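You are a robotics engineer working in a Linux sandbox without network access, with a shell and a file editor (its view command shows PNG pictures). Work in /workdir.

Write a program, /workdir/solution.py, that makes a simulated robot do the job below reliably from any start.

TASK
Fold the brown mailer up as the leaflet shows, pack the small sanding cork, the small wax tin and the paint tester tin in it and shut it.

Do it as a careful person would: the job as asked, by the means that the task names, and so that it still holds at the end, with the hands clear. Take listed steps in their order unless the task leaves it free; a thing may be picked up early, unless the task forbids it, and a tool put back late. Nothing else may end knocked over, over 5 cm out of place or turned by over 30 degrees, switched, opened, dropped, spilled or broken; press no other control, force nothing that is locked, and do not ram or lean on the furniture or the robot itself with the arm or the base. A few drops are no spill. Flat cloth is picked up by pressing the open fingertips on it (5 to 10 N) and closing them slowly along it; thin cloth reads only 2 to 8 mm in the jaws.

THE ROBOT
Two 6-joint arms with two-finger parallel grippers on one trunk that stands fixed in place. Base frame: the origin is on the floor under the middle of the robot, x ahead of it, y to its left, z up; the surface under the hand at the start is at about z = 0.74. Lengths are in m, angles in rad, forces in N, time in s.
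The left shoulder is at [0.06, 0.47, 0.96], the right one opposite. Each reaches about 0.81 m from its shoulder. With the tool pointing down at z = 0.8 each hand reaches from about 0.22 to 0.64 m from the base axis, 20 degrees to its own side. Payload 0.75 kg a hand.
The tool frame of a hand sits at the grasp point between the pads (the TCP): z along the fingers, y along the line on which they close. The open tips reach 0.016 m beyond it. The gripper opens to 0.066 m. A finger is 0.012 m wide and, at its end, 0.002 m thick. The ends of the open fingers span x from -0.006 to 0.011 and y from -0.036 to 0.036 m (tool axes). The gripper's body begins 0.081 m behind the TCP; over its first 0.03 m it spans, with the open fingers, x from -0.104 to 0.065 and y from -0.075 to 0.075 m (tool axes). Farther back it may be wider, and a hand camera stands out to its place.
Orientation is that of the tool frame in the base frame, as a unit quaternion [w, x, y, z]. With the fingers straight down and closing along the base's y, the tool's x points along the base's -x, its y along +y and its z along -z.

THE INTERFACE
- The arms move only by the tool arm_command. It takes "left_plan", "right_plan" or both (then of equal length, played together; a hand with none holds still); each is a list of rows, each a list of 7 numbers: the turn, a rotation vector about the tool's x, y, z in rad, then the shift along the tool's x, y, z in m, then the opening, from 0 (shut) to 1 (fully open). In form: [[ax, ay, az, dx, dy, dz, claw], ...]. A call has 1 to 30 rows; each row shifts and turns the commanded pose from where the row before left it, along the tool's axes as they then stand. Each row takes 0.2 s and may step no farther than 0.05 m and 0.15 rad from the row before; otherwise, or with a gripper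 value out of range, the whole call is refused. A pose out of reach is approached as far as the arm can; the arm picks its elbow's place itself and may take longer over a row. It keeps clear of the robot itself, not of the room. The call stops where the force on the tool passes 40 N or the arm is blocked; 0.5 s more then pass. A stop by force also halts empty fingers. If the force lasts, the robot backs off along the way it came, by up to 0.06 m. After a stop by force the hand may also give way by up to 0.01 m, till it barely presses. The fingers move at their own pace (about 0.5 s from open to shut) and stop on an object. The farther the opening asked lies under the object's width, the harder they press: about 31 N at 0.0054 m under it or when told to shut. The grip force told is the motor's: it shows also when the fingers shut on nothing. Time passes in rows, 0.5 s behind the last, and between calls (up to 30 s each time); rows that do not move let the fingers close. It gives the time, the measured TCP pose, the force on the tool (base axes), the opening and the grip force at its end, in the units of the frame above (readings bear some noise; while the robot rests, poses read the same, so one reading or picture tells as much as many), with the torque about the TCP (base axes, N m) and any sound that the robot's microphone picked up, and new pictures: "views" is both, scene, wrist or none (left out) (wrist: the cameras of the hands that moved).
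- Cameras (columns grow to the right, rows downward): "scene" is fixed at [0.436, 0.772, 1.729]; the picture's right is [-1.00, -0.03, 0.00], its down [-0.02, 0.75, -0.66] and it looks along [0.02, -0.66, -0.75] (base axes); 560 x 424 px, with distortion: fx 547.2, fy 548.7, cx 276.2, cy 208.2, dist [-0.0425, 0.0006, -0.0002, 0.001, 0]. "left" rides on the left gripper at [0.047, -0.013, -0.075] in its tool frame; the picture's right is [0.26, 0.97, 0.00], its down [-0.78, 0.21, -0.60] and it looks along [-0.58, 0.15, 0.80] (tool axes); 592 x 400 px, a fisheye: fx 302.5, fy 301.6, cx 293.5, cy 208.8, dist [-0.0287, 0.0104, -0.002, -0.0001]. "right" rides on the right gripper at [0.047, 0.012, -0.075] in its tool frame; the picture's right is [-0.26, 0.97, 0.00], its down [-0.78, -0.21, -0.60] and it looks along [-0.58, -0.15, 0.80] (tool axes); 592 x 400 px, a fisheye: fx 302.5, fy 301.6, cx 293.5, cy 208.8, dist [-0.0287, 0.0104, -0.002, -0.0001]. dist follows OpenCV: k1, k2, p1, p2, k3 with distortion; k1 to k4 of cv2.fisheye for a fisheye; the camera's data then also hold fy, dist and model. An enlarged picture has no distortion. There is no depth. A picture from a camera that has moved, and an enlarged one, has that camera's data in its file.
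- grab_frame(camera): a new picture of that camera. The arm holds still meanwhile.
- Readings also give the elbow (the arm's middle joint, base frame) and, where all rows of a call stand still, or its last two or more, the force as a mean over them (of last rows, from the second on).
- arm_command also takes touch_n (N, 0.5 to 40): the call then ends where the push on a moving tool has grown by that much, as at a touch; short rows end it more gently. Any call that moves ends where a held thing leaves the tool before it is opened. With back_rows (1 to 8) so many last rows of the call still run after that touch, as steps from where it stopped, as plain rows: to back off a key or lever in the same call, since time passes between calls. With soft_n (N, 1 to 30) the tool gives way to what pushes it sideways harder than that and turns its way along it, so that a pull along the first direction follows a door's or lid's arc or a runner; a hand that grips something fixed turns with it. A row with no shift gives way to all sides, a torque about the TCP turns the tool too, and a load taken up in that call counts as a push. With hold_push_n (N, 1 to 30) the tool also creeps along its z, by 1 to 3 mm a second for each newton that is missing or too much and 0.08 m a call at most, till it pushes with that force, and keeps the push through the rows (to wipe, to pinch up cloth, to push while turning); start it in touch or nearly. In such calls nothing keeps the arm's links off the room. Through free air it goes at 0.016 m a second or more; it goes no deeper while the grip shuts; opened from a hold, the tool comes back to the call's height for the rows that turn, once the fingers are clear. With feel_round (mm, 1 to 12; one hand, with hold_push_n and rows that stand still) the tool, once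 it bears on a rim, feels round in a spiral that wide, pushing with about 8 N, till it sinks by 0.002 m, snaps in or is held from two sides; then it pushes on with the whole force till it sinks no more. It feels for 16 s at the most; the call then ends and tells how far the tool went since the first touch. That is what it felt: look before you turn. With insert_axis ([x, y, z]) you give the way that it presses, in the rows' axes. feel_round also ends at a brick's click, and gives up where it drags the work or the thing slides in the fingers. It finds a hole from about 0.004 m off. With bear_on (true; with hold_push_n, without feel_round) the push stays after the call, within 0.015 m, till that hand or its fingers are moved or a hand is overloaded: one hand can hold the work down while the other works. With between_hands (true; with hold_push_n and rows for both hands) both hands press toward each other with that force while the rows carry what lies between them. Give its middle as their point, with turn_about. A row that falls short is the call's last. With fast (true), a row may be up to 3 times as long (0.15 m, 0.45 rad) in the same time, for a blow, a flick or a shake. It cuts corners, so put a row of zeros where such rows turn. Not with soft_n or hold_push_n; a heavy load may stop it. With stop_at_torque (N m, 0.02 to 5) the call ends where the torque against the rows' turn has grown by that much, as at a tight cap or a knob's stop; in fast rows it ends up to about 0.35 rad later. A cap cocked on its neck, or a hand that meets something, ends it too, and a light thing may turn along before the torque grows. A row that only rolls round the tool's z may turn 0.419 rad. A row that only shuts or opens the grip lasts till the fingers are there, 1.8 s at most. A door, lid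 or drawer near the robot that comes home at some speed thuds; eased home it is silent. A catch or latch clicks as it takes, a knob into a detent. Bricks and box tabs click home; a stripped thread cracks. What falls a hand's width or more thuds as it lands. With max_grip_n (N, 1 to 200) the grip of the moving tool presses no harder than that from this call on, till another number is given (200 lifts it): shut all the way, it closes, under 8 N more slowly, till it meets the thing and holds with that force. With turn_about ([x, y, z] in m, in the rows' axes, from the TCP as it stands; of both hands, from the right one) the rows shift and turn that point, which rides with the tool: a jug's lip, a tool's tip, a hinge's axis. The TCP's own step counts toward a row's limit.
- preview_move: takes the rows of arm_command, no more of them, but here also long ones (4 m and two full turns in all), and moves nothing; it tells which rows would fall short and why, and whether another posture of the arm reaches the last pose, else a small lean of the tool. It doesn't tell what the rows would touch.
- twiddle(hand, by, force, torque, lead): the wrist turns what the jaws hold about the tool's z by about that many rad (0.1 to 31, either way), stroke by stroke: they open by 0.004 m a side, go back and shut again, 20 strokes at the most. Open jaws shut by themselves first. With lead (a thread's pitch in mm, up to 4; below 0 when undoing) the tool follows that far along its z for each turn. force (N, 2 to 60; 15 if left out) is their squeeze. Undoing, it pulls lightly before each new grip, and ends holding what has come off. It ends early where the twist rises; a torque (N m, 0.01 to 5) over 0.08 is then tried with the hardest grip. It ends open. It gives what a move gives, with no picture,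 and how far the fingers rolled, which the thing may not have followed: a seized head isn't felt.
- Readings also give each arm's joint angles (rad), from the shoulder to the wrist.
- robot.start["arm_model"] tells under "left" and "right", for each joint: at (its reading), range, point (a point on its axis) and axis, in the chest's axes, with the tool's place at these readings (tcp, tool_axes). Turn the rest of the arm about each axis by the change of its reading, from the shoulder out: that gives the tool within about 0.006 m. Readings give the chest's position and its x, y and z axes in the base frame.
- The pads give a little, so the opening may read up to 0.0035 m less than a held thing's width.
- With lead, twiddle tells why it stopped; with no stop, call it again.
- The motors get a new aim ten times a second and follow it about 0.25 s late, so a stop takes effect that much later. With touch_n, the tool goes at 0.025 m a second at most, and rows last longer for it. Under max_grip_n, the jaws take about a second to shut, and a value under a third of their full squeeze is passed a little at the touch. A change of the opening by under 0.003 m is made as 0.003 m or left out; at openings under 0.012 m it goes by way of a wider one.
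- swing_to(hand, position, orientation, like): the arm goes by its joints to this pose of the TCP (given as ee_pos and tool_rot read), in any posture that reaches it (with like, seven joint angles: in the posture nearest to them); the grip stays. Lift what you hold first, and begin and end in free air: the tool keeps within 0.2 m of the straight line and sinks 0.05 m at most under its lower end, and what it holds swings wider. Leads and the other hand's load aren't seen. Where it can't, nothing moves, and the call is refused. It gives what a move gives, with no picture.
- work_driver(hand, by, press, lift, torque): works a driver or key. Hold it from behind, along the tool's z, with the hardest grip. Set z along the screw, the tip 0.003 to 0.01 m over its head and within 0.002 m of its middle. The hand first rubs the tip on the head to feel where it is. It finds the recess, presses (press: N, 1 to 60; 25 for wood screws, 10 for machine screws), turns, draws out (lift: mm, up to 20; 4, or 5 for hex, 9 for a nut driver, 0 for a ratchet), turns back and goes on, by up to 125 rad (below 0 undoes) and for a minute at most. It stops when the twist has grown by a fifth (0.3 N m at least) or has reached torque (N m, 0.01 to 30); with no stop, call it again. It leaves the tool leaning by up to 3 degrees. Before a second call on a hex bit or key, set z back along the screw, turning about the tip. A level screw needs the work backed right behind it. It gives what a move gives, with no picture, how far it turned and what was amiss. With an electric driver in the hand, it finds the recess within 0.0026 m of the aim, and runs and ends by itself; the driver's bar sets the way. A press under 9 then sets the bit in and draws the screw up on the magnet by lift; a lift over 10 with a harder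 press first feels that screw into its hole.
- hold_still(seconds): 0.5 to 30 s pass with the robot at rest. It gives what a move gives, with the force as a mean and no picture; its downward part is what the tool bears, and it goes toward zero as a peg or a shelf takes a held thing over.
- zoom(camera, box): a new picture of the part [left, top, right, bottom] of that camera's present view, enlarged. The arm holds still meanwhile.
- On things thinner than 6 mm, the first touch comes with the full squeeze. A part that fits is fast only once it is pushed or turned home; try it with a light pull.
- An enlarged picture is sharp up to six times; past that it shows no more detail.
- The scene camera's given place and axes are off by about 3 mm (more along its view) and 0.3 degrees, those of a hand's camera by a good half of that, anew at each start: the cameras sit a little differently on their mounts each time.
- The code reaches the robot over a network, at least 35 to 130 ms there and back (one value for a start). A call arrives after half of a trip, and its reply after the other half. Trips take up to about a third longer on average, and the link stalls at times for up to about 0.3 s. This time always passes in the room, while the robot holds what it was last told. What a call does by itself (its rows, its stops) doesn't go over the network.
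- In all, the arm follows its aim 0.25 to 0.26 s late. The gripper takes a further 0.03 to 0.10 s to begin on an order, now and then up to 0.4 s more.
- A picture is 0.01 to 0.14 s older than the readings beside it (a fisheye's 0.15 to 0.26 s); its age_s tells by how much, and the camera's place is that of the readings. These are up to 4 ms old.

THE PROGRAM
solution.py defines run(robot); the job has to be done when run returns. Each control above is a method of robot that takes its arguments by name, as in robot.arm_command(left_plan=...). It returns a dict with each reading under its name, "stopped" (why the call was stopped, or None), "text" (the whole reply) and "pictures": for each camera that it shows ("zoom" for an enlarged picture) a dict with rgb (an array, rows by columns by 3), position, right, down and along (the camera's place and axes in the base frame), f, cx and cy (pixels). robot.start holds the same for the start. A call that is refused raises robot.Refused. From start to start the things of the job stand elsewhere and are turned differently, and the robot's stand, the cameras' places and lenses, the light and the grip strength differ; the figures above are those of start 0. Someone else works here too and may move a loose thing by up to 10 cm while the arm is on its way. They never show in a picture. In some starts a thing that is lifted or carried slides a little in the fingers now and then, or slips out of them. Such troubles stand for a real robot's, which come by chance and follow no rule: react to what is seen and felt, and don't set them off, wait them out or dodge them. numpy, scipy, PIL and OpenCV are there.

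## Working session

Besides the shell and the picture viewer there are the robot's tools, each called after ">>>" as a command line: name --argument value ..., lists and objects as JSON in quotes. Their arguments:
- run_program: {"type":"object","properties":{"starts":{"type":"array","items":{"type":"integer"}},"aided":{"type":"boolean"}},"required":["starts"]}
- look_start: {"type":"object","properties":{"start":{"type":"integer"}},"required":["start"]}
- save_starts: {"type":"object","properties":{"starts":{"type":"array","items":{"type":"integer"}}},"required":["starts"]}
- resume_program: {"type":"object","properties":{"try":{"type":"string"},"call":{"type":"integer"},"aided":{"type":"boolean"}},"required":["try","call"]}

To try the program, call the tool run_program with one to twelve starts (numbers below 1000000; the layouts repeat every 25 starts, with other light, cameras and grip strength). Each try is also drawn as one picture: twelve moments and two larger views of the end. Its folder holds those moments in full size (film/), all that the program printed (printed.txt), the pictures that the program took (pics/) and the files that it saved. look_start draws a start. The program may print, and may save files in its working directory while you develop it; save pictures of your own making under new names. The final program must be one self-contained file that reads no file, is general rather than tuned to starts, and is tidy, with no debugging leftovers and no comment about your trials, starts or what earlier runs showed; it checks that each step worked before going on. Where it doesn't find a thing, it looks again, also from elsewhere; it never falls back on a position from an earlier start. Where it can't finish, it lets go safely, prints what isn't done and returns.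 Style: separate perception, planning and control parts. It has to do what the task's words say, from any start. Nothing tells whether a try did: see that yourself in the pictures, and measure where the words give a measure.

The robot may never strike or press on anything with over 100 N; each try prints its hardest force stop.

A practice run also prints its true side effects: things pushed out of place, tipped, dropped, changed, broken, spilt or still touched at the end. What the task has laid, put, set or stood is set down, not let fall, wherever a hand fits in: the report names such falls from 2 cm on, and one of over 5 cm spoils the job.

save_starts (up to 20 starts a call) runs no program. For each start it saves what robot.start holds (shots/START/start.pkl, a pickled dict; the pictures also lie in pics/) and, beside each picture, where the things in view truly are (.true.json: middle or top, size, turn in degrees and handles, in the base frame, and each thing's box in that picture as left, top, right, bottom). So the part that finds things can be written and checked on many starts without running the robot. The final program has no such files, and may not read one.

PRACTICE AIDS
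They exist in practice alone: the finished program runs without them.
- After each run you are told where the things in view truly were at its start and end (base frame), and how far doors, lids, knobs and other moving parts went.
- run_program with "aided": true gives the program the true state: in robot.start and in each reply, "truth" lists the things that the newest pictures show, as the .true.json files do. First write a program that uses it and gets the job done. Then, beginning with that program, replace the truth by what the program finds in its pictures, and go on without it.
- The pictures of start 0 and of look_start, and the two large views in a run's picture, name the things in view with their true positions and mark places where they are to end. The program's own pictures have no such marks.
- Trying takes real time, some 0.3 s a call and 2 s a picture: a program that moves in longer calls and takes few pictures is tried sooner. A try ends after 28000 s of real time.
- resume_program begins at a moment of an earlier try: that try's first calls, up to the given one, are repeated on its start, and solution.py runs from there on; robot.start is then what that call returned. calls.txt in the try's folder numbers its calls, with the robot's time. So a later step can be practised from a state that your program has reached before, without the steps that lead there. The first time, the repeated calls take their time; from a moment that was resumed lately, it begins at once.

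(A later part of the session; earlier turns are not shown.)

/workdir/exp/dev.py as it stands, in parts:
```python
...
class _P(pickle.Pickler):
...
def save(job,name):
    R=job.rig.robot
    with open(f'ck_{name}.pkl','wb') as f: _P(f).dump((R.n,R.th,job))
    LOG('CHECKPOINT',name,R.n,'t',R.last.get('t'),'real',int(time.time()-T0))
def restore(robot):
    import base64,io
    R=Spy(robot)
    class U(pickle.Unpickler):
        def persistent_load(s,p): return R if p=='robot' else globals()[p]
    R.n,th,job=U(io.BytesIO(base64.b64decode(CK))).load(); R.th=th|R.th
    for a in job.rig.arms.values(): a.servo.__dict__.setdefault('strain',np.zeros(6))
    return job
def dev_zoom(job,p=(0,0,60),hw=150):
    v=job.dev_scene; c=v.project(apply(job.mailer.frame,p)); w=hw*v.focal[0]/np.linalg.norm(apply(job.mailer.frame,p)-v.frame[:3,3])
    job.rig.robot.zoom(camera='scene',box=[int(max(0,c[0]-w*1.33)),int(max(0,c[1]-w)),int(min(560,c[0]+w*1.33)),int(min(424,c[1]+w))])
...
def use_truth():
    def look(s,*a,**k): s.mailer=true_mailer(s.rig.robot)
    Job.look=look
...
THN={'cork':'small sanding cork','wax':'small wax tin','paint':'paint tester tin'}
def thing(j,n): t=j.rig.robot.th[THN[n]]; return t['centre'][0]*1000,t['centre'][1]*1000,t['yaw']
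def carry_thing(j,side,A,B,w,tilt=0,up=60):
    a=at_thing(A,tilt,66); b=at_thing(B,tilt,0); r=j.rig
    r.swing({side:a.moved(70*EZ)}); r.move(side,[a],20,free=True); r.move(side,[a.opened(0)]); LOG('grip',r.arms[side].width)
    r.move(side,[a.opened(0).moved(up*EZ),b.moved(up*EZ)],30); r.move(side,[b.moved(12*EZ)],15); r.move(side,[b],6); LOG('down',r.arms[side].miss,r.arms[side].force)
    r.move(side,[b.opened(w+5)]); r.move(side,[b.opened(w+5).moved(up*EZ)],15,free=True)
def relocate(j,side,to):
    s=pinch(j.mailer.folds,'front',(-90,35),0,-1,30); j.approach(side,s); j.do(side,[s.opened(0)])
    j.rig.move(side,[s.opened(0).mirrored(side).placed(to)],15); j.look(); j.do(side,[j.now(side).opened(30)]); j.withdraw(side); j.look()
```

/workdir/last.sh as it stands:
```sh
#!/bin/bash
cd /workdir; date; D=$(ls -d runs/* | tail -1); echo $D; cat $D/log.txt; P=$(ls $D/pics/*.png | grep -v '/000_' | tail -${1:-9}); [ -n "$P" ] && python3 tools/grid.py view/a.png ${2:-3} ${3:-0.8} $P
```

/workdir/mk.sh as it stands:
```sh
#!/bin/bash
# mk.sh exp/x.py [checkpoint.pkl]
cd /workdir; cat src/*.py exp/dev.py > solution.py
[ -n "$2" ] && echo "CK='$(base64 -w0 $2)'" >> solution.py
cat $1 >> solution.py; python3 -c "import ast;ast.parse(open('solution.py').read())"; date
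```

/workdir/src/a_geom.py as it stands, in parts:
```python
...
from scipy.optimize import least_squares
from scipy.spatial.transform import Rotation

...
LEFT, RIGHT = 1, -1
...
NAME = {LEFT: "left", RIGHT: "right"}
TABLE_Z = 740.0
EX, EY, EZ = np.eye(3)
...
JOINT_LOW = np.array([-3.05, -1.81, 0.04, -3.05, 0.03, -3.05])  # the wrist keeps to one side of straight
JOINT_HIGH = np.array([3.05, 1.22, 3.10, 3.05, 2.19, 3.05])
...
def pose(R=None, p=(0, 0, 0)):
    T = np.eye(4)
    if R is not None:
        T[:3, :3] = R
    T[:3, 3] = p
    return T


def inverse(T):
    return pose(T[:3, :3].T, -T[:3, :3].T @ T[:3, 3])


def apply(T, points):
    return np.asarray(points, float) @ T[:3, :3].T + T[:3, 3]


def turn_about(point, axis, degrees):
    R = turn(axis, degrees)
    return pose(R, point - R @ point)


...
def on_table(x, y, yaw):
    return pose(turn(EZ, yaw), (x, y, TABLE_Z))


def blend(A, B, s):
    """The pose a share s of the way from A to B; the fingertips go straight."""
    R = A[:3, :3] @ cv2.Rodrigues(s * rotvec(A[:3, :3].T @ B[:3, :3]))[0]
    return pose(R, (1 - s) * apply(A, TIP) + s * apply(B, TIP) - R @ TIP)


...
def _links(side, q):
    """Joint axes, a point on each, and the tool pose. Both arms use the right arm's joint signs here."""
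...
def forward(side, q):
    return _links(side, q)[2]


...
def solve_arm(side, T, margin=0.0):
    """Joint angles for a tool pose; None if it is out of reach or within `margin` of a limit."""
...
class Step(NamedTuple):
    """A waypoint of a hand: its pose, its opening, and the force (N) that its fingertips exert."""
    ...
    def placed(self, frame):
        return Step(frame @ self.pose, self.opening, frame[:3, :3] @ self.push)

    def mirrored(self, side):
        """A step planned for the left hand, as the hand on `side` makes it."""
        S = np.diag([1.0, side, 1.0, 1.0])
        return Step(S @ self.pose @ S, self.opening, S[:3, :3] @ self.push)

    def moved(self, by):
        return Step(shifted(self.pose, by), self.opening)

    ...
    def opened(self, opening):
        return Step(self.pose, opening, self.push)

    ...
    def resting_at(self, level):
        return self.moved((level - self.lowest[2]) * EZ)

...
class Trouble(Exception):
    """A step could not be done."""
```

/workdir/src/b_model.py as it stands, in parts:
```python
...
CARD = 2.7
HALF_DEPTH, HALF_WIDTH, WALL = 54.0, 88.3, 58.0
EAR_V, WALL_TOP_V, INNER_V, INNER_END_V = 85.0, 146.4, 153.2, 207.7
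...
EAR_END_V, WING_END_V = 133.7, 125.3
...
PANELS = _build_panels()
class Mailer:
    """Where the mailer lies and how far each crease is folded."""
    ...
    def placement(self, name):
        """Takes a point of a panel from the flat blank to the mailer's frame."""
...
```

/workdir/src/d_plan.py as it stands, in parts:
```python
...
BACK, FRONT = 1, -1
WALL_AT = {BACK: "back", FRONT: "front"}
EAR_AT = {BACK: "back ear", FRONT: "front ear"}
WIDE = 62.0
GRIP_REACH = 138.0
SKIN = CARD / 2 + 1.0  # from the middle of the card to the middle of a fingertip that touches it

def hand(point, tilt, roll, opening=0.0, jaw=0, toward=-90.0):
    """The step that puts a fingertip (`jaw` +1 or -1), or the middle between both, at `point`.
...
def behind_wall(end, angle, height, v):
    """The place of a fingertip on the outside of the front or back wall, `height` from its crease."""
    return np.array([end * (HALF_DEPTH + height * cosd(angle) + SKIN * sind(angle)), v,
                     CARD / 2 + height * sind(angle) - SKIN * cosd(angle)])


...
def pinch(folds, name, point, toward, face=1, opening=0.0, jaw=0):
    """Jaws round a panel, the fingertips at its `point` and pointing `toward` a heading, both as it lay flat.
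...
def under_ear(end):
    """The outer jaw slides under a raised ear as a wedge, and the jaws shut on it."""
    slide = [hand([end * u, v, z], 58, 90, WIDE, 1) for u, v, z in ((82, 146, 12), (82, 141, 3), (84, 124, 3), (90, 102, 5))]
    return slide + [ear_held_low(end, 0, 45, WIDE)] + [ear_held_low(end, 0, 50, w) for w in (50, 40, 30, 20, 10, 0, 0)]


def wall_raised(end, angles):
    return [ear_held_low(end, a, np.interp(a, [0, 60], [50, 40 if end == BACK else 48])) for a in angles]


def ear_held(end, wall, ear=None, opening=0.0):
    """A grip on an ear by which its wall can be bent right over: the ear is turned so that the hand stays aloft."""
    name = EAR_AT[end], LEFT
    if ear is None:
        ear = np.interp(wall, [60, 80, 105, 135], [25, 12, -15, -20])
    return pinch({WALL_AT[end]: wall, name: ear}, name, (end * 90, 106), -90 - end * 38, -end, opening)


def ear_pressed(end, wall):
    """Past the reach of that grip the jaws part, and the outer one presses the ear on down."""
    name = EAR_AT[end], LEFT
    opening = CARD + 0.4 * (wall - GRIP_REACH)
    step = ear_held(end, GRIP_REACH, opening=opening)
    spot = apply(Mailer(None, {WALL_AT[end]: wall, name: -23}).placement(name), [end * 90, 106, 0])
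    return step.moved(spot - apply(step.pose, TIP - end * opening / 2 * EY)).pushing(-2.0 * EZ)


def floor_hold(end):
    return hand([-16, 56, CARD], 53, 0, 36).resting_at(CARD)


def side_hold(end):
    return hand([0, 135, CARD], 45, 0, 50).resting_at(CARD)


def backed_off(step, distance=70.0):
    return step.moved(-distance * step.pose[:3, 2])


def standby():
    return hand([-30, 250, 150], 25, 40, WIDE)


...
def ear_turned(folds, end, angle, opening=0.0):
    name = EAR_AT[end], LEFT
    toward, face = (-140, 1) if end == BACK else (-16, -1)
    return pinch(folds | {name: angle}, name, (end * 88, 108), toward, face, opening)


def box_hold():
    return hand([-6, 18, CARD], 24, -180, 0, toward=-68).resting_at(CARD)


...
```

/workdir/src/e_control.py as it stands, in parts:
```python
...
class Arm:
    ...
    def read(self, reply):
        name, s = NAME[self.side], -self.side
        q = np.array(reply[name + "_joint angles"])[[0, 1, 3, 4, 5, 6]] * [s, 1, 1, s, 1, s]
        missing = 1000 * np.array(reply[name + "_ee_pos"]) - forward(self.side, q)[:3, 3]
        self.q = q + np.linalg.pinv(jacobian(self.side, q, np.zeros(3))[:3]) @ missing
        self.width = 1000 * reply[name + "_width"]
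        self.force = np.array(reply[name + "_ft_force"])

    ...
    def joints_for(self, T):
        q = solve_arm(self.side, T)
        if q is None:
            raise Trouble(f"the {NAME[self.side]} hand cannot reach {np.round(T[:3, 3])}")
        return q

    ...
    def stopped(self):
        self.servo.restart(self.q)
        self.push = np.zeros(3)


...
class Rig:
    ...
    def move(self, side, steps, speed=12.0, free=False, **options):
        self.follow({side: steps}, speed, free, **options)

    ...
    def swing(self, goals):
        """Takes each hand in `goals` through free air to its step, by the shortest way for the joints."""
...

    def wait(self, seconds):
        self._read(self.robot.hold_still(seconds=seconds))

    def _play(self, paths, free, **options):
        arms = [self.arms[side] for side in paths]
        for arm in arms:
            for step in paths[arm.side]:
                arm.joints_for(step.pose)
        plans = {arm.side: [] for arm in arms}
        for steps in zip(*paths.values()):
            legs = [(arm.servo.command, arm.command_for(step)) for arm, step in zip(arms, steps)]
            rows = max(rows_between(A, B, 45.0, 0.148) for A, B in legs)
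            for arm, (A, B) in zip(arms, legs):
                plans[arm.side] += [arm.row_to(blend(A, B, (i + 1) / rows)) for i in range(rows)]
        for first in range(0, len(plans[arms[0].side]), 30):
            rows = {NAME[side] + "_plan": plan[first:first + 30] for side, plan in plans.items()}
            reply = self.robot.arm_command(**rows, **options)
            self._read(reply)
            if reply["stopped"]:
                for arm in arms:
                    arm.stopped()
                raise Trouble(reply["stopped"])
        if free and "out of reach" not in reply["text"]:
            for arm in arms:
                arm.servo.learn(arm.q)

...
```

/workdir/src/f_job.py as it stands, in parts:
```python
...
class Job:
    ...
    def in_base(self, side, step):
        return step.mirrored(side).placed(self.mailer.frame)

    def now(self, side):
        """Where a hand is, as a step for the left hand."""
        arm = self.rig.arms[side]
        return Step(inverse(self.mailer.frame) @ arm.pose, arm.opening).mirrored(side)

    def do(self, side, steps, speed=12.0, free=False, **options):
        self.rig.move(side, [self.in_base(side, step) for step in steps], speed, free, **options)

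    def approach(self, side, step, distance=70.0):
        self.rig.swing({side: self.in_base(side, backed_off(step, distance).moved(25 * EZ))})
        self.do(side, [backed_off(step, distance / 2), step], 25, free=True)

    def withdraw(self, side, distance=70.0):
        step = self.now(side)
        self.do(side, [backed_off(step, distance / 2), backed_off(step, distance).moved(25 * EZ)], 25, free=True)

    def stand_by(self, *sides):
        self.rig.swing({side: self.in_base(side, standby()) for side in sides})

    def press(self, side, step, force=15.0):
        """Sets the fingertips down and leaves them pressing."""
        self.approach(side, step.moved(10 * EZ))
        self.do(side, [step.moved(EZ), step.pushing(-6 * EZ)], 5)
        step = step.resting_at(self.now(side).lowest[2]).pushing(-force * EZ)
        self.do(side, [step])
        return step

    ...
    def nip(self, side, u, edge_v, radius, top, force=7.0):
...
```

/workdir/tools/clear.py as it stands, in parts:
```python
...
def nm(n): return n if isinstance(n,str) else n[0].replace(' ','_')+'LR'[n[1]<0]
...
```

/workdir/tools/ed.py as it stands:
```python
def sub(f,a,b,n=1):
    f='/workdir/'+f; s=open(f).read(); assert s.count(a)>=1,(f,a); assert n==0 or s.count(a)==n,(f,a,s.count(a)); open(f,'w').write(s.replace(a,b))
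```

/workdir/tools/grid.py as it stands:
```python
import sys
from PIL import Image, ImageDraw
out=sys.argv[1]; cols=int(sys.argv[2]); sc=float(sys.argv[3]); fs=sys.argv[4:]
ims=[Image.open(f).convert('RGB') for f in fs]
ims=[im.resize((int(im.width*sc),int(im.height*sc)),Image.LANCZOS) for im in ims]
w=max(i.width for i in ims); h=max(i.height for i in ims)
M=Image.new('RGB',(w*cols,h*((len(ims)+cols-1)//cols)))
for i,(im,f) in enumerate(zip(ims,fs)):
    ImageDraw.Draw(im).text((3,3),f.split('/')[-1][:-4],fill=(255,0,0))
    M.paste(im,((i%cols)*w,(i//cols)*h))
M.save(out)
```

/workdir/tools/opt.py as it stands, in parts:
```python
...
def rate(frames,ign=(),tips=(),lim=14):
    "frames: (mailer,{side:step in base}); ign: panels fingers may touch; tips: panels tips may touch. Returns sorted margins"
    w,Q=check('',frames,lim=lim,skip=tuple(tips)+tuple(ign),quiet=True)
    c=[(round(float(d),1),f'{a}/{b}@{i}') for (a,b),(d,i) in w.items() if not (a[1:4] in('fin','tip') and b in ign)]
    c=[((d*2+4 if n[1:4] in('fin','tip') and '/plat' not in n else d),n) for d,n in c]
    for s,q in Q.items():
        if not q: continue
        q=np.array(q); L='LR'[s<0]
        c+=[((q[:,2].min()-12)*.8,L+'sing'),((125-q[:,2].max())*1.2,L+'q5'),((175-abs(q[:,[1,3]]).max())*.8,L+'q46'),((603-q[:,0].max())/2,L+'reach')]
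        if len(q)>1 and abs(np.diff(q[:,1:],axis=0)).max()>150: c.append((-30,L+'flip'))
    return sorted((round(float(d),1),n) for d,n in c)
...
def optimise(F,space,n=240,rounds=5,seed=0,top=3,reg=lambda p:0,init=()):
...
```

```bash
cd /workdir && python3 - <<'E'
exec(open('tools/ed.py').read())
s=open('src/d_plan.py').read()
a=s.index('def ear_pressed'); b=s.index('def floor_hold')
s=s[:a]+'''def wall_pressed(end, wall):
    """Shut fingertips on the outside of a wall that is bent over, clear of the lid as it rises again."""
    v, tilts, headings, roll = (15, (58, 16), (-137, -120), 10) if end == BACK else (5, (45, 28), (0, 0), 40)
    tilt, toward = np.interp(wall, [100, 165], tilts), np.interp(wall, [100, 165], headings)
    return hand(behind_wall(end, wall, 40, v), tilt, roll - toward - 90, toward=toward)


'''+s[b:]
a=s.index('def box_hold')
s=s[:a]+'''def front_hold(wall=90.0, opening=0.0):
    return pinch({"front": wall}, "front", (-88, 35), -32, -1, opening)


def on_inner(outer, top, inner, radius=20.0):
    """Where (v, z) a fingertip touches the outside of the inner wall."""
    mailer = Mailer(None, {("outer", LEFT): outer, ("top", LEFT): top, ("inner", LEFT): inner})
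    return apply(mailer.placement(("inner", LEFT)), [0, INNER_V + radius, -1])[1:]


def side_raised():
    """The outer jaw slides under the inner wall, raises the side and lays the inner wall level."""

    def outer_jaw(place, lean):
        point = np.array([-15.0, *place])
        return hand(point, 58 - lean / 3, 90, WIDE, 1).placed(turn_about(point, EY, -lean))

    slide = [outer_jaw(place, 0) for place in ((222, 12), (217, 3), (195, 3), (172, 4))]
    return slide + [outer_jaw(on_inner(*folds), folds[0] / 9) for folds in (
        (10, 12, 12), (30, 10, 10), (50, 10, 10), (70, 12, 12), (90, 16, 14), (91, 32, 18), (91, 48, 22), (91, 62, 26))]


def astride(place, tilt, opening, inner=True):
    """The jaws on either side of a side wall, with the inner or the outer fingertip at `place` (v, z)."""
    point = np.array([-18.0, *place])
    return hand(point, tilt, -90, opening, 1 if inner else -1).placed(turn_about(point, EY, -7))


def side_rolled():
    """The inner jaw tips the inner wall into the box, the outer one gathers the side, and both press it together."""
    return ([astride(on_inner(*folds), 12, WIDE) for folds in ((40, 15, 5), (65, 25, 10), (88, 40, 20), (88, 62, 28), (86, 72, 40))]
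            + [astride(on_inner(88, 72, 40), 12, w) for w in (50, 40)]
            + [astride((HALF_WIDTH + SKIN + 1, z), tilt, w, False) for z, tilt, w in ((48, 10, 29), (42, 6, 26), (34, 2, 22), (24, 0, 18), (14, 0, 16))]
            + [astride((HALF_WIDTH - 2.4, 14), 0, 0, False)])


'''
s=s.replace('GRIP_REACH = 138.0\n','')
open('src/d_plan.py','w').write(s)
E
cat > exp/e17.py <<'E'
def overbend(j,end,mid):
    f=j.mailer.folds; W=WALL_AT[end]; M0=j.mailer.frame
    s=ear_held(end,f[W],f[EAR_AT[end],RIGHT],36); j.approach(RIGHT,s); j.do(RIGHT,[s.opened(0)])
    loc=lambda a,M,e=None: ear_held(end,a,e).mirrored(RIGHT).placed(inverse(M0)@M).mirrored(RIGHT)
    A=np.linspace(f[W],138,11)[1:]
    for B in (A[:5],A[5:]): j.do(RIGHT,[loc(a,blend(M0,mid,np.interp(a,[60,120],[0,1]))) for a in B])
    j.look(); j.approach(LEFT,wall_pressed(end,124)); j.do(LEFT,[wall_pressed(end,136)])
    j.do(RIGHT,[j.now(RIGHT).opened(16)]); j.withdraw(RIGHT,80); j.look()
    j.do(LEFT,[wall_pressed(end,a) for a in (146,156)]); j.rig.wait(6); dev_zoom(j)
    j.do(LEFT,[wall_pressed(end,a) for a in (145,130)]); j.do(LEFT,[wall_pressed(end,a) for a in (115,100,90)]); j.withdraw(LEFT,80); j.look(); j.stand_by(LEFT,RIGHT)
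def run(robot):
    use_truth(); j=restore(robot); j.look(); j.stand_by(LEFT)
    x,y,_=thing(j,'wax'); carry_thing(j,LEFT,on_table(x,y,150),on_table(408,349,150),50); j.stand_by(LEFT)
    overbend(j,BACK,on_table(380,0,12)); j.look(); save(j,'back2')
    f=j.mailer.folds; s=ear_held(BACK,f['back'],f['back ear',RIGHT],30); j.approach(RIGHT,s); j.do(RIGHT,[s.opened(0)]); j.rig.move(RIGHT,[s.opened(0).mirrored(RIGHT).placed(on_table(440,0,0))]); j.look()
    j.do(RIGHT,[j.now(RIGHT).opened(30)]); j.withdraw(RIGHT); j.stand_by(RIGHT); j.look()
    j.press(LEFT,floor_hold(FRONT),20); j.look()
    for i in range(4):
        j.nip(RIGHT,-78,EAR_END_V,49,36); j.look()
        if j.mailer.folds['front ear',RIGHT]>6: break
    j.withdraw(RIGHT)
    s=under_ear(FRONT); j.approach(RIGHT,s[0]); j.do(RIGHT,s[1:4],8); j.do(RIGHT,s[4:])
    j.do(RIGHT,wall_raised(FRONT,(15,30,45,58))); j.do(RIGHT,wall_raised(FRONT,(42,25))); j.do(RIGHT,[j.now(RIGHT).opened(36)]); j.withdraw(RIGHT); j.withdraw(LEFT,100); j.look(); j.stand_by(LEFT); save(j,'front1')
    overbend(j,FRONT,on_table(440,0,0)); j.look(); relocate(j,RIGHT,on_table(420,0,0)); j.stand_by(RIGHT); dev_zoom(j); save(j,'walls')
    for side in (RIGHT,LEFT):
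        j.press(-side,side_hold(1),12); j.look()
        for end in (BACK,FRONT):
            f=j.mailer.folds; e=f[EAR_AT[end],side]; j.approach(side,ear_turned(f,end,e,24)); j.do(side,[ear_turned(f,end,e)]); f=f|{WALL_AT[end]:89}
            j.do(side,[ear_turned(f,end,a) for a in np.linspace(e,124,7)]); j.rig.wait(6)
            j.do(side,[ear_turned(f,end,a) for a in (100,80,70)]+[ear_turned(f,end,70,24)]); j.withdraw(side); j.look()
        j.withdraw(-side); j.stand_by(LEFT,RIGHT)
    dev_zoom(j); save(j,'ears')
E
./mk.sh exp/e17.py runs/023_start19/ck_back1.pkl
```

```text
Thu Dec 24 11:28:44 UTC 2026
```

>>> resume_program --try "023_start19" --call 67 --aided true

```text
start 19: the program crashed; ended at 159 s after 27 calls; force stops 0; side effects: wm box left inner is still touched; picture: runs/031_start19/film.png
truly, at the start (base frame, m): brown mailer middle [0.297, -0.059, 0.741], turned -90.0 degrees; small sanding cork middle [0.324, 0.331, 0.749], turned 111.0 degrees; brown mailer inside top [0.301, -0.059, 0.743], turned -90.0 degrees; small wax tin middle [0.401, 0.208, 0.75], turned 74.0 degrees; paint tester tin middle [0.493, 0.274, 0.753], turned -133.0 degrees; brown mailer back wall middle [0.38, -0.059, 0.741], turned to -0.0 degrees (shut 90.0, open 0.0); brown mailer left back ear middle [0.378, 0.05, 0.741], turned to 0.0 degrees (shut 90.0, open 0.0); brown mailer left outer wall middle [0.296, 0.058, 0.741], turned to -0.0 degrees (shut 90.0, open 0.0); brown mailer left wall top middle [0.296, 0.091, 0.741], turned to 0.0 degrees (shut 90.0, open 0.0); brown mailer lid middle [0.461, -0.059, 0.741], turned to -0.0 degrees (shut 90.0, open 0.0); brown mailer left lid wing middle [0.461, 0.04, 0.741], turned to 0.0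 degrees (shut 90.0, open 0.0); brown mailer front wall middle [0.214, -0.059, 0.741], turned to -0.0 degrees (shut 90.0, open 0.0); brown mailer left inner wall middle [0.296, 0.123, 0.741], turned to 0.0 degrees (shut 90.0, open 0.0); brown mailer left front ear middle [0.215, 0.049, 0.741], turned to -0.0 degrees (shut 90.0, open 0.0); brown mailer right back ear middle [0.378, -0.167, 0.741], turned to 0.0 degrees (shut 90.0, open 0.0); brown mailer right outer wall middle [0.297, -0.177, 0.741], turned to -0.0 degrees (shut 90.0, open 0.0)
truly, at the end (base frame, m): brown mailer middle [0.297, -0.035, 0.742], turned -21.0 degrees; small sanding cork middle [0.324, 0.331, 0.749], turned 111.0 degrees; brown mailer inside top [0.299, -0.031, 0.743], turned -21.0 degrees; small wax tin middle [0.407, 0.346, 0.75], turned 74.0 degrees; paint tester tin middle [0.493, 0.274, 0.753], turned -133.0 degrees; brown mailer left lid wing middle [0.235, 0.076, 0.85], turned to 0.8 degrees (shut 90.0, open 0.0); brown mailer left back ear middle [0.218, 0.062, 0.768], turned to -1.2 degrees (shut 90.0, open 0.0); brown mailer left inner wall middle [0.128, 0.031, 0.739], turned to -1.5 degrees (shut 90.0, open 0.0); brown mailer right front ear middle [0.369, -0.15, 0.742], turned to 0.1 degrees (shut 90.0, open 0.0); brown mailer left wall top middle [0.158, 0.02, 0.741], turned to -1.5 degrees (shut 90.0, open 0.0); brown mailer left outer wall middle [0.188, 0.008, 0.741], turned to -0.7 degrees (shut 90.0, open 0.0); brown mailer tuck flap middle [0.333, 0.058, 0.924], turned to 0.0 degrees (shut 90.0, open 0.0); brown mailer lid middle [0.327, 0.041, 0.849], turned to 0.9 degrees (shut 90.0, open 0.0); brown mailer right inner wall middle [0.467, -0.1, 0.742], turned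 to -0.0 degrees (shut 90.0, open 0.0); brown mailer right wall top middle [0.437, -0.089, 0.742], turned to -0.1 degrees (shut 90.0, open 0.0); brown mailer right outer wall middle [0.407, -0.077, 0.742], turned to 0.4 degrees (shut 90.0, open 0.0)
truly, parts that move: brown mailer back wall turns from 90 (shut) to 0 (open) degrees: -0 at the start, -0 to 135.5 on the way, 75.5 at the end; brown mailer left back ear turns from 90 (shut) to 0 (open) degrees: 0 at the start, -1.5 to 0.1 on the way, -1.2 at the end; brown mailer left outer wall turns from 90 (shut) to 0 (open) degrees: -0 at the start, -0.7 to 0.2 on the way, -0.7 at the end; brown mailer left wall top turns from 90 (shut) to 0 (open) degrees: 0 at the start, -1.5 to 0 on the way, -1.5 at the end; brown mailer lid turns from 90 (shut) to 0 (open) degrees: -0 at the start, -0.1 to 2.6 on the way, 0.9 at the end; brown mailer left lid wing turns from 90 (shut) to 0 (open) degrees: 0 at the start, 0 to 0.8 on the way, 0.8 at the end; brown mailer front wall turns from 90 (shut) to 0 (open) degrees: -0 at the start, -0 to 1 on the way, 0.8 at the end; brown mailer left inner wall turns from 90 (shut) to 0 (open) degrees: 0 at the start, -1.5 to 0 on the way, -1.5 at the end
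Traceback (most recent call last):
  File "solution.py", line 851, in run
    f=j.mailer.folds; s=ear_held(BACK,f['back'],f['back ear',RIGHT],30); j.approach(RIGHT,s); j.do(RIGHT,[s.opened(0)]); j.rig.move(RIGHT,[s.opened(0).mirrored(RIGHT).placed(on_table(440,0,0))]); j.look()
                                                                         ~~~~~~~~~~^^^^^^^^^
  File "solution.py", line 676, in approach
    self.rig.swing({side: self.in_base(side, backed_off(step, distance).moved(25 * EZ))})
    ~~~~~~~~~~~~~~^^^^^^^^^^^^^^^^^^^^^^^^^^^^^^^^^^^^^^^^^^^^^^^^^^^^^^^^^^^^^^^^^^^^^^^
  File "solution.py", line 616, in swing
    ways[side] = np.array([arm.servo.aim + arm.offsets, arm.joints_for(step.pose)])
                                                        ~~~~~~~~~~~~~~^^^^^^^^^^^
  File "solution.py", line 564, in joints_for
    raise Trouble(f"the {NAME[self.side]} hand cannot reach {np.round(T[:3, 3])}")
<run_path>.Trouble: the right hand cannot reach [490. -23. 849.]
```

```bash
cd /workdir && ./last.sh 6
```

```text
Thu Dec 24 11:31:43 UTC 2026
runs/031_start19
grip 48.300000000000004
down [-0.4 -1.  -0.4] [1.2 0.3 2.7]
79 r [ 79 104  29] miss [ 0.4 -0.5  0.4] f [ 0.2 -0.3 -0.9] w36 back=34 beR=25 box 317 -9 741 yaw -89 tilt 0
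80 r [ 79 104  29] miss [ 1.5 -1.2  0.6] f [-0.3  0.4  0.2] w2 beR=23 
81 r [91 98 37] miss [-0.9 -2.5  0.9] f [ 1.5 -0.8 -2. ] w2 back=84 beR=6 box 340 -5 742 yaw -83 tilt 0
82 r [115  89  31] miss [ 0.6 -0.9  1. ] f [ 0.3 -0.1 -0.3] w2 back=136 beR=-16 box 370 -6 742 yaw -72 tilt 0
84 l [34 15 36] miss [-0.4 -0.5 -0.2] f [ 0.2 -0.3 -0.7] w0 beL=-2 
86 r [ 33 104  32] miss [1.7 0.  0.3] f [-2.6  1.5  3.4] w16 back=127 beR=-3 box 365 -7 741 yaw -71 tilt 0
87 r [  6 160 107] miss [ 0.5 -0.2 -0.4] f [-1.2  0.5  0.1] w16 back=124 
88 l [18 15 20] miss [ 0.1 -0.8  1.3] f [ 0.6 -2.4 -3.2] w0 back=109 lid=3 box 327 -26 741 yaw -62 tilt 0
91 l [30 15 34] miss [ 1.2 -0.2  0.6] f [ 0.4 -1.9 -0.3] w0 back=77 lid=1 box 298 -42 742 yaw -54 tilt 0
92 l [56 15 41] miss [-0.3 -0.1 -0.5] f [ 0.2 -0.5 -0.3] w0 back=76 
CHECKPOINT back2 94 t 159.4 real 88
```

```bash
cd /workdir; cat > tools/s1.py <<'E'
exec(open('/workdir/tools/opt.py').read())
for end,a0,base,X in ((BACK,62,{},(290,420)),(BACK,28,{},(290,330)),(FRONT,62,{'back':95},(400,470)),(FRONT,15,{'back':95},(400,490))):
    def F(x0,y0,yaw,v,tilt,roll,tw,tilt2,tw2,roll2):
        fr=[]; W=WALL_AT[end]; M=on_table(x0,y0,yaw)
        def st(a):
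            i=lambda p,q: np.interp(a,[70,160],[p,q]); return hand(behind_wall(end,a,42,v),i(tilt2,tilt),i(roll2,roll2+roll),0,0,i(tw2,tw))
        m=Mailer(M,base|{W:a0+4}); H=B(m,RIGHT,side_hold(1))
        fr=[(m,{LEFT:B(m,LEFT,backed_off(st(a0),50))})]
        for a in (a0,(a0+115)/2,115,158): m=Mailer(M,base|{W:a}); fr.append((m,{LEFT:B(m,LEFT,st(a)),RIGHT:H}))
        return [c for c in rate(fr,tips=(W,'outerR','topR'),ign=(nm((EAR_AT[end],LEFT)),'outerR','topR','innerR')) if not c[1].startswith('Rfing')]
    tw=(-180,-70) if end==BACK else (-110,10); print(end,a0)
    optimise(F,dict(x0=X,y0=(-60,120),yaw=(-30,30),v=(0,75),tilt=(0,55),tilt2=(40,85),roll=(-60,60),roll2=(-130,130),tw=tw,tw2=tw),reg=lambda p:p['v']/10+p['tilt']/10+abs(p['tw']-p['tw2'])/20+abs(p['y0'])/10+abs(p['yaw'])/3+abs(p['roll'])/20,n=400,rounds=7,top=2)
E
time python3 tools/s1.py
```

```text
1 62
197 x0=290 y0=72 yaw=17 v=70 tilt=51 tilt2=73 roll=-38 roll2=37 tw=-174 tw2=-166 [(2.2, 'Rtip-/back_earR@4'), (8.0, 'Ltip-/lid@1'), (8.8, 'Lfing-/back@1'), (8.8, 'Lfing-/lid@1')]
198 x0=292 y0=82 yaw=22 v=70 tilt=52 tilt2=74 roll=-41 roll2=35 tw=-177 tw2=-169 [(2.2, 'Rtip-/back_earR@4'), (8.4, 'Ltip-/lid@1'), (9.0, 'Lrail/table@1'), (9.2, 'Lfing-/back@1')]
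1 28
245 x0=322 y0=16 yaw=4 v=75 tilt=39 tilt2=62 roll=33 roll2=37 tw=-155 tw2=-70 [(2.2, 'Rtip-/back_earR@4'), (2.6, 'Lfing-/back@2'), (4.8, 'Lfing+/back@2'), (7.2, 'Lfing-/wingL@2')]
245 x0=321 y0=12 yaw=6 v=75 tilt=39 tilt2=62 roll=29 roll2=37 tw=-156 tw2=-70 [(2.2, 'Rtip-/back_earR@4'), (2.6, 'Lfing-/back@2'), (4.8, 'Lfing+/back@2'), (7.2, 'Lfing-/wingL@2')]
-1 62
157 x0=470 y0=-15 yaw=1 v=43 tilt=26 tilt2=60 roll=-5 roll2=-92 tw=-23 tw2=2 [(2.2, 'Rtip+/front_earR@4'), (8.6, 'Lfing+/front@1')]
157 x0=467 y0=-11 yaw=0 v=45 tilt=16 tilt2=59 roll=-2 roll2=-86 tw=-14 tw2=-3 [(2.2, 'Rtip+/front_earR@4'), (7.6, 'Lfing+/front@1'), (13.9, 'Lrail/lid@4')]
-1 15
269 x0=455 y0=0 yaw=1 v=52 tilt=42 tilt2=42 roll=11 roll2=11 tw=1 tw2=10 [(0.6, 'Lfing-/front@2'), (0.8, 'Lfing+/front@1'), (2.2, 'Rtip+/front_earR@4')]
269 x0=457 y0=4 yaw=0 v=55 tilt=42 tilt2=42 roll=11 roll2=20 tw=1 tw2=6 [(0.6, 'Lfing+/front@1'), (0.8, 'Lfing-/front@2'), (2.2, 'Rtip+/front_earR@4')]
real	2m26.622s
user	4m49.489s
sys	0m0.209s
```

```bash
cd /workdir && cat > tools/s4.py <<'E'
exec(open('/workdir/tools/opt.py').read())
W='back'; E=('back ear',1)
def F(x0,y0,yaw,skew,r,d,e0,e1,e2,e3,face):
    M=on_table(x0,y0,yaw); fr=[]
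    for a in (0,20,40,60,80,98,115):
        f={W:a,E:np.interp(a,[0,40,80,115],[e0,e1,e2,e3])}; m=Mailer(M,f); fr.append((m,{LEFT:B(m,LEFT,pinch(f,E,(r,d),-90-skew,face))}))
    return rate(fr,ign=(nm(E),),tips=(W,))
for face in (1,-1):
  optimise(F,dict(x0=(290,320),y0=(0,100),yaw=(-10,25),skew=(20,50),r=(84,94),d=(94,104),e0=(45,80),e1=(10,70),e2=(-10,60),e3=(-20,40),face=[face]),n=400,rounds=7,top=3,reg=lambda p:abs(p['yaw'])/3)
E
time python3 tools/s4.py
```

```text
38 x0=312 y0=1 yaw=-10 skew=34 r=84 d=98 e0=53 e1=26 e2=8 e3=-20 face=1 [(8.5, 'Lq46'), (9.8, 'Lreach')]
38 x0=310 y0=0 yaw=-10 skew=34 r=84 d=97 e0=51 e1=24 e2=13 e3=-20 face=1 [(8.3, 'Lq46'), (10.9, 'Lreach'), (13.8, 'Lrail/table@0')]
39 x0=311 y0=0 yaw=-9 skew=35 r=84 d=98 e0=52 e1=25 e2=7 e3=-20 face=1 [(8.2, 'Lq46'), (10.8, 'Lreach')]
21 x0=308 y0=95 yaw=12 skew=37 r=94 d=104 e0=48 e1=34 e2=3 e3=-10 face=-1 [(10.2, 'Lcam/wingL@4'), (11.6, 'Ld405/table@4'), (12.2, 'Lq46'), (13.3, 'Lrail/table@0')]
22 x0=309 y0=96 yaw=11 skew=37 r=94 d=104 e0=49 e1=30 e2=4 e3=-8 face=-1 [(10.2, 'Lcam/wingL@5'), (10.8, 'Lq46'), (11.9, 'Ld405/table@5')]
22 x0=308 y0=92 yaw=14 skew=37 r=94 d=104 e0=48 e1=31 e2=2 e3=-7 face=-1 [(10.2, 'Lcam/wingL@4'), (11.1, 'Ld405/table@4'), (12.6, 'Lq46'), (13.3, 'Lrail/table@0')]
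real	0m47.912s
user	1m33.872s
sys	0m0.116s
```

```bash
cd /workdir && python3 - <<'E'
exec(open('tools/ed.py').read())
sub('src/d_plan.py','hand([0, 135, CARD], 45, 0, 50)','hand([0, 142, CARD], 45, 0, 60)')
sub('tools/opt.py',"c=[((d*2+4 if","c=[(((d*2+4 if d>0 else d*8+4) if")
E
cat > tools/s4.py <<'E'
exec(open('/workdir/tools/opt.py').read())
W='back'; E=('back ear',1)
def F(x0,y0,yaw,skew,r,d,e0,e1,e2,e3,top):
    M=on_table(x0,y0,yaw); fr=[]
    for a in (0,20,40,60,80,98,115,top):
        f={W:a,E:np.interp(a,[0,40,80,115],[e0,e1,e2,e3])}; m=Mailer(M,f); fr.append((m,{RIGHT:B(m,RIGHT,pinch(f,E,(r,d),-90-skew,1))}))
    return rate(fr,ign=('back_earR',),tips=(W,))
def G(x0,y0,yaw,v,tilt,roll,tw,tilt2,tw2,roll2):
    M=on_table(x0,y0,yaw)
    def st(a):
        i=lambda p,q: np.interp(a,[70,160],[p,q]); return hand(behind_wall(1,a,42,v),i(tilt2,tilt),i(roll2,roll2+roll),0,0,i(tw2,tw))
    m=Mailer(M,{W:66}); H=B(m,RIGHT,side_hold(1)); fr=[(m,{LEFT:B(m,LEFT,backed_off(st(58),25))})]
    for a in (66,88,115,160): m=Mailer(M,{W:a}); fr.append((m,{LEFT:B(m,LEFT,st(a)),RIGHT:H}))
    return sorted([c for c in rate(fr,tips=(W,'outerR','topR'),ign=('back_earL','outerR','topR','innerR')) if not c[1].startswith('Rfing')]+[((560-apply(fr[1][1][LEFT].pose,[0,0,-200])[0])/3,'leaflet')])
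for top in (120,130): optimise(F,dict(x0=(295,315),y0=(-60,40),yaw=(0,25),skew=(26,42),r=(82,92),d=(94,102),e0=(48,60),e1=(15,45),e2=(-10,25),e3=(-20,0),top=[top]),n=200,rounds=6,top=1,reg=lambda p:abs(p['yaw'])/3)
for P in ((305,0,12),(305,-30,20)): optimise(G,dict(x0=[P[0]],y0=[P[1]],yaw=[P[2]],v=(30,75),tilt=(10,55),tilt2=(55,80),roll=(-60,60),roll2=(0,90),tw=(-180,-110),tw2=(-175,-120)),n=200,rounds=6,top=1,reg=lambda p:p['v']/10+p['tilt']/10+abs(p['tw']-p['tw2'])/20+abs(p['roll'])/20)
E
time python3 tools/s4.py
```

```text
1938 x0=311 y0=-60 yaw=0 skew=38 r=87 d=99 e0=59 e1=15 e2=-6 e3=0 top=120 [(-30.0, 'Rflip'), (11.2, 'Rq46'), (13.9, 'Rd405/table@0')]
1942 x0=300 y0=-37 yaw=0 skew=35 r=92 d=94 e0=58 e1=20 e2=-8 e3=-3 top=130 [(-30.0, 'Rflip'), (9.4, 'Rq46'), (13.0, 'Rfing-/wingR@7'), (13.4, 'Rfing+/wingR@6')]
57 x0=305 y0=0 yaw=12 v=67 tilt=36 tilt2=75 roll=-60 roll2=33 tw=-145 tw2=-152 [(9.0, 'Ltip-/lid@1'), (9.6, 'Lfing-/back@1'), (9.6, 'Lfing-/lid@1'), (10.0, 'Lcam/table@1')]
43 x0=305 y0=-30 yaw=20 v=57 tilt=32 tilt2=74 roll=40 roll2=34 tw=-154 tw2=-161 [(9.4, 'Ltip-/lid@1'), (10.0, 'Lfing-/back@1'), (10.0, 'Lfing-/lid@1'), (11.3, 'Lrail/table@1')]
real	0m59.215s
user	1m54.039s
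sys	0m0.173s
```

```bash
cd /workdir && cat > tools/s5.py <<'E'
exec(open('/workdir/tools/opt.py').read())
W='back'; E=('back ear',1)
def path(M,skew,es,r=86,d=98):
    o=[]
    for a in range(0,141,5):
        f={W:a,E:np.interp(a,[0,40,80,115],es)}; m=Mailer(M,f); s=B(m,RIGHT,pinch(f,E,(r,d),-90-skew,1)); q=solve_arm(RIGHT,s.pose,.05)
        if q is None or (o and abs(q-o[-1][1]).max()>1): break
        o.append((a,q,m,s))
    return o
for skew,es in ((34,(53,26,8,-20)),(34,(53,35,25,10)),(28,(50,43,40,40))):
  print(skew,es)
  for y0 in (-60,-30,0,30):
    print(y0,[ (lambda o:o[-1][0] if o else -1)(path(on_table(308,y0,yaw),skew,es)) for yaw in (-10,0,10,20,30)])
o=path(on_table(308,-15,18),34,(53,26,8,-20))
for a,q,m,s in o[::3]: print(a,np.degrees(q),rate([(m,{RIGHT:s})],ign=('back_earR',),tips=(W,))[:2])
E
time python3 tools/s5.py
```

```text
34 (53, 26, 8, -20)
-60 [95, 105, 115, -1, -1]
-30 [95, 105, 115, -1, -1]
0 [100, 110, -1, -1, -1]
30 [100, 115, -1, -1, -1]
34 (53, 35, 25, 10)
-60 [85, 90, 95, -1, -1]
-30 [85, 90, 95, -1, -1]
0 [85, 90, -1, -1, -1]
30 [85, 90, -1, -1, -1]
28 (50, 43, 40, 40)
-60 [65, 80, 85, 90, -1]
-30 [65, 80, 85, -1, -1]
0 [60, 75, 85, -1, -1]
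30 [60, 75, 85, -1, -1]
real	0m0.559s
user	0m0.486s
sys	0m0.049s
```

```bash
cd /workdir && cat > tools/s6.py <<'E'
exec(open('/workdir/tools/opt.py').read())
def F(x0,y0,yaw,v,roll,t1,t2,hu,hv,ht,hr,htw):
    M=on_table(x0,y0,yaw); fr=[]; J=lambda p,t: hand(np.array(p,float),t,roll,WIDE,np.sign(roll),0)
    H=hand([hu,hv,CARD],ht,hr,0,0,htw).resting_at(CARD)
    for a,s in [(0,J((-113,v,0),5)),(35,J((-102,v,33),-4)),(10,J((-122,v,3),55)),(14,J((-96,v,4),55))]+[(a,J(behind_wall(-1,a,42,v),np.interp(a,[30,90,160],[55,t1,t2]))) for a in (50,90,125,160)]:
        m=Mailer(M,{'back':95,'front':a}); fr.append((m,{LEFT:B(m,LEFT,s),RIGHT:B(m,RIGHT,H)}))
    return [c for c in rate(fr,ign=('front',),tips=('floor',)) if c[1][:5]+c[1][6:12]!='Lfing/table']
for roll in (90,-90):
  optimise(F,dict(x0=(440,485),y0=(-30,30),yaw=(-15,15),v=(22,60),roll=[roll],t1=(25,55),t2=(15,50),hu=(14,30),hv=(30,70),ht=(15,40),hr=(-180,180),htw=(-110,-50)),n=300,rounds=6,top=2,reg=lambda p:abs(p['yaw'])/3+abs(p['y0'])/10+(p['v']+p['hv'])/5)
E
time python3 tools/s6.py
```

```text
2033 x0=467 y0=-3 yaw=-5 v=29 roll=90 t1=46 t2=50 hu=16 hv=70 ht=35 hr=81 htw=-73 [(-30.0, 'Lflip'), (4.8, 'Lbody/plat@2'), (5.4, 'Rfing-/front_earR@7'), (6.8, 'Lq46')]
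2037 x0=470 y0=-6 yaw=-2 v=27 roll=90 t1=46 t2=50 hu=16 hv=70 ht=32 hr=82 htw=-73 [(-30.0, 'Lflip'), (3.2, 'Rbrk/wingR@0'), (6.2, 'Lq46'), (6.5, 'Lbody/plat@2')]
78 x0=472 y0=-5 yaw=-1 v=35 roll=-90 t1=52 t2=50 hu=20 hv=69 ht=40 hr=79 htw=-76 [(7.7, 'Lbody/plat@2'), (7.9, 'Rbody/wingR@0'), (9.9, 'Rcam/front_earR@5'), (11.5, 'Rbrk/wingR@0')]
92 x0=481 y0=19 yaw=7 v=22 roll=-90 t1=50 t2=44 hu=25 hv=67 ht=39 hr=80 htw=-68 [(7.9, 'Rcam/front_earR@5'), (8.7, 'Rbody/wingR@0'), (8.9, 'Ld405/Rcam@0'), (9.4, 'Lbody/plat@2')]
real	1m25.919s
user	2m48.676s
sys	0m0.114s
```

```bash
cd /workdir && cat > src/d_room.py <<'E'
# ---- finding a way through free air


def _hand_spheres():
    """Spheres (x, y, z, radius) that cover the hand, and for each the jaw that it rides on."""
    finger = [(3, 1.5, 13, 4.5), (2, 3.5, 4, 7), (1, 7, -8, 10), (-1, 11, -22, 14),
              (-9, 14, -40, 13), (9, 14, -40, 13), (-14, 16, -62, 15), (14, 16, -62, 15)]
    spheres = [(x, jaw * y, z, r, jaw) for jaw in (1, -1) for x, y, z, r in finger]
    spheres += [(0, y, -88, 22, 0) for y in range(-60, 61, 24)] + [(0, 0, z, 36, 0) for z in (-120, -155, -195)]
    spheres += [(52, y, -81, 17, 0) for y in (-12, 12)] + [(-90, 0, -118, 35, 0), (-45, 0, -112, 18, 0)]
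    return np.array(spheres, float)


HAND_SPHERES = _hand_spheres()
FOREARM_SPHERES = np.array([60.0, 120.0, 180.0, 240.0])
ARM_RADII = np.r_[HAND_SPHERES[:, 3], np.full(len(FOREARM_SPHERES), 40.0)]


def arm_spheres(side, q, opening):
    axes, points, T = _links(side, q)
    centres = HAND_SPHERES[:, :3] + np.outer(HAND_SPHERES[:, 4], opening / 2 * EY)
    return np.vstack([apply(T, centres), points[3] - np.outer(FOREARM_SPHERES, axes[3])])


def block(frame, low, high):
    """An obstacle: the pose of its middle and its half sizes."""
    low, high = np.array(low, float), np.array(high, float)
    return frame @ pose(p=(low + high) / 2), (high - low) / 2


def mailer_blocks(mailer):
    return [block(mailer.frame @ mailer.placement(name), [*panel.polygon.min(0), 0], [*panel.polygon.max(0), CARD])
            for name, panel in PANELS.items()]


FIXED_BLOCKS = [block(np.eye(4), (-500, -1500, 0), (1500, 1500, TABLE_Z)), block(np.eye(4), (-200, -700, 770), (195, 700, 848))]


class Room:
    """What one arm has to keep clear of."""

    def __init__(self, side, opening, blocks, other_arm):
        self.side, self.opening, self.other_arm = side, opening, other_arm
        self.into = np.array([inverse(frame) for frame, _ in FIXED_BLOCKS + blocks])
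        self.half = np.array([half for _, half in FIXED_BLOCKS + blocks])

    def gaps(self, way):
        centres = np.array([arm_spheres(self.side, q, self.opening) for q in way])
        local = (centres.reshape(-1, 3) @ self.into[:, :3, :3].reshape(-1, 3).T).reshape(*centres.shape[:2], -1, 3)
        beyond = np.maximum(np.abs(local + self.into[:, :3, 3]) - self.half, 0)
        to_blocks = np.sqrt((beyond**2).sum(3).min(2))
        to_arm = (cdist(centres.reshape(-1, 3), self.other_arm) - ARM_RADII).min(1).reshape(to_blocks.shape)
        return (np.minimum(to_blocks, to_arm) - ARM_RADII).min(1)

    def way(self, start, goal, wanted=20.0):
        """Joint angles, row by row, from `start` to `goal`: a short way that keeps its distance."""
        end_gaps = self.gaps([start, goal])

        def judge(vias):
            way = joint_rows([start, *vias, goal])
            rows = np.arange(len(way))
            due = np.minimum(wanted, np.minimum(end_gaps[0] + 3 * rows, end_gaps[1] + 3 * rows[::-1]))
            gaps = self.gaps(way)
            lack = np.maximum(due - gaps, 0)
            return len(way) + (lack**2).sum() / 10, lack.max(), gaps.min(), vias

        best = judge([])
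        rng = np.random.default_rng(0)
        for attempt in range(400):
            if best[1] < 4 and (attempt == 0 or attempt > 80):
                break
            if attempt % 2 and len(best[3]):
                vias = best[3] + rng.normal(0, 0.06, (2, 6))
            else:
                vias = np.linspace(start, goal, 6)[[1, 4]] + rng.normal(0, 0.2, (2, 6)) - [0, 0.15, 0, 0, 0, 0]
            best = min(best, judge(np.clip(vias, TRAVEL_LOW, TRAVEL_HIGH)), key=lambda verdict: verdict[0])
        if best[2] < min(0.0, end_gaps.min() - 3):
            raise Trouble(f"there is no free way for the {NAME[self.side]} hand")
        return joint_rows([start, *best[3], goal])


TRAVEL_LOW, TRAVEL_HIGH = JOINT_LOW + [0.1, 0.1, 0.4, 0.1, 0.3, 0.1], JOINT_HIGH - 0.1


def joint_rows(corners):
    rows = [corners[0]]
    for a, b in zip(corners, corners[1:]):
        rows += list(np.linspace(a, b, 2 + int((np.abs(b - a) * [18, 18, 14, 8, 9, 7]).max()))[1:])
    return np.array(rows)


E
python3 - <<'E'
exec(open('tools/ed.py').read())
sub('src/a_geom.py','from scipy.spatial.transform','from scipy.spatial.distance import cdist\nfrom scipy.spatial.transform')
s=open('src/e_control.py').read()
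a=s.index('    def wait(self')
s=s[:a]+'''    def travel(self, side, step, blocks):
        """Takes a hand through free air to its step, round the `blocks` and the other arm."""
        arm, other = self.arms[side], self.arms[-side]
        room = Room(side, max(step.opening, arm.width), blocks, arm_spheres(-side, other.q + other.offsets, other.width))
        way = room.way(arm.servo.aim + arm.offsets, arm.joints_for(step.pose))
        self._play({side: [Step(forward(side, q), step.opening) for q in way[1:]]}, free=True)

'''+s[a:]
s=s.replace('''            if reply["stopped"]:
                for arm in arms:
                    arm.stopped()
                raise Trouble(reply["stopped"])''','''            if reply["stopped"] or "from this posture" in reply["text"]:
                for arm in arms:
                    arm.stopped()
                raise Trouble(reply["stopped"])''')
open('src/e_control.py','w').write(s)
sub('src/f_job.py','''self.rig.swing({side: self.in_base(side, backed_off(step, distance).moved(25 * EZ))})''','''self.travel(side, backed_off(step, distance).moved(distance / 3 * EZ))''')
sub('src/f_job.py','''backed_off(step, distance).moved(25 * EZ)], 25''','''backed_off(step, distance).moved(distance / 3 * EZ)], 25''')
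sub('src/f_job.py','''        self.rig.swing({side: self.in_base(side, standby()) for side in sides})''','''        for side in sides:
            self.travel(side, standby())''')
sub('src/f_job.py','''    def approach(''','''    def travel(self, side, step):
        self.rig.travel(side, self.in_base(side, step), mailer_blocks(self.mailer) + self.other_blocks())

    def approach(''')
s=open('exp/dev.py').read()
s+='''def _ob(j): return [block(on_table(*thing(j,n)),(-35,-35,0),(35,35,26)) for n in THN]+[block(np.eye(4),(620,-600,700),(900,200,1000))]
Job.other_blocks=_ob
'''
open('exp/dev.py','w').write(s)
sub('exp/e17.py','''+[loc(90,mid,-10),loc(78,mid,-5)]); j.do(RIGHT,[loc(78,fin,-5)])''','''+[loc(90,mid,-5)]); j.do(RIGHT,[loc(90,fin,0),loc(80,fin,3)])''')
sub('exp/e17.py','j.approach(LEFT,wall_pressed(end,a0-12),40)','j.travel(LEFT,wall_pressed(end,a0).moved([end*16,10,2]))')
sub('exp/e17.py','j.withdraw(LEFT,50); j.withdraw(RIGHT); j.look(); j.stand_by(LEFT,RIGHT)','j.do(LEFT,[wall_pressed(end,80).moved([end*8,10,0])]); j.look(); j.stand_by(LEFT); j.withdraw(RIGHT); j.look(); j.stand_by(RIGHT)')
E
cat > tools/s7.py <<'E'
exec(open('/workdir/tools/opt.py').read())
import time
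for end,P,base in ((BACK,(305,-25,17),{}),(BACK,(320,-25,8),{}),(BACK,(295,-10,25),{}),(FRONT,(465,0,0),{'back':95})):
    M=on_table(*P); W=WALL_AT[end]; m=Mailer(M,base|{W:75}); s=wall_pressed(end,75).moved([end*16,10,2])
    qa,qb=[solve_arm(LEFT,B(m,LEFT,x).pose) for x in (standby(),s)]
    if qb is None: print(P,'unreach'); continue
    R=Room(LEFT,62,mailer_blocks(m),arm_spheres(RIGHT,solve_arm(RIGHT,B(m,RIGHT,side_hold(1)).pose),60)); t=time.time(); w=R.way(qa,qb); print(P,len(w),time.time()-t,R.gaps(w))
    print(rate([(m,{LEFT:Step(forward(LEFT,q),0)}) for q in w])[:3])
E
python3 tools/s7.py
```

```text
(305, -25, 17) 28 0.17920351028442383 [ 39.9  53.7  68.6  84.5  87.6  70.3  57.6  43.   39.6  32.   20.8  29.3  49.9  74.3 100.2 126.8 153.7 181.  197.4 198.4 171.3 145.5 121.2  98.4  76.7  48.9  20.3  -5.2]
[(14.6, 'Lsing'), (31.2, 'Ltip-/back@27'), (31.2, 'Ltip-/lid@27')]
(320, -25, 8) unreach
(295, -10, 25) 28 0.1776103973388672 [31.4 28.5 27.2 32.  31.3 34.8 42.9 53.1 62.9 72.4 73.6 75.  67.4 59.4 51.1 43.5 36.8 31.6 31.9 39.1 52.2 66.1 69.7 60.4 50.5 30.6 11.1 -5.2]
[(13.9, 'Lsing'), (31.2, 'Ltip-/back@27'), (31.2, 'Ltip-/lid@27')]
(465, 0, 0) 20 0.13388729095458984 [138.2 142.1 139.9 137.5 139.1 117.9  98.2  80.9  67.6  61.   52.8  38.5  29.8  25.4  29.8  25.9  20.5  16.   12.1   8.8]
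[(14.2, 'Ltip+/front@16'), (17.8, 'Ltip-/front@16'), (18.2, 'Ltip+/front_earL@16')]
```

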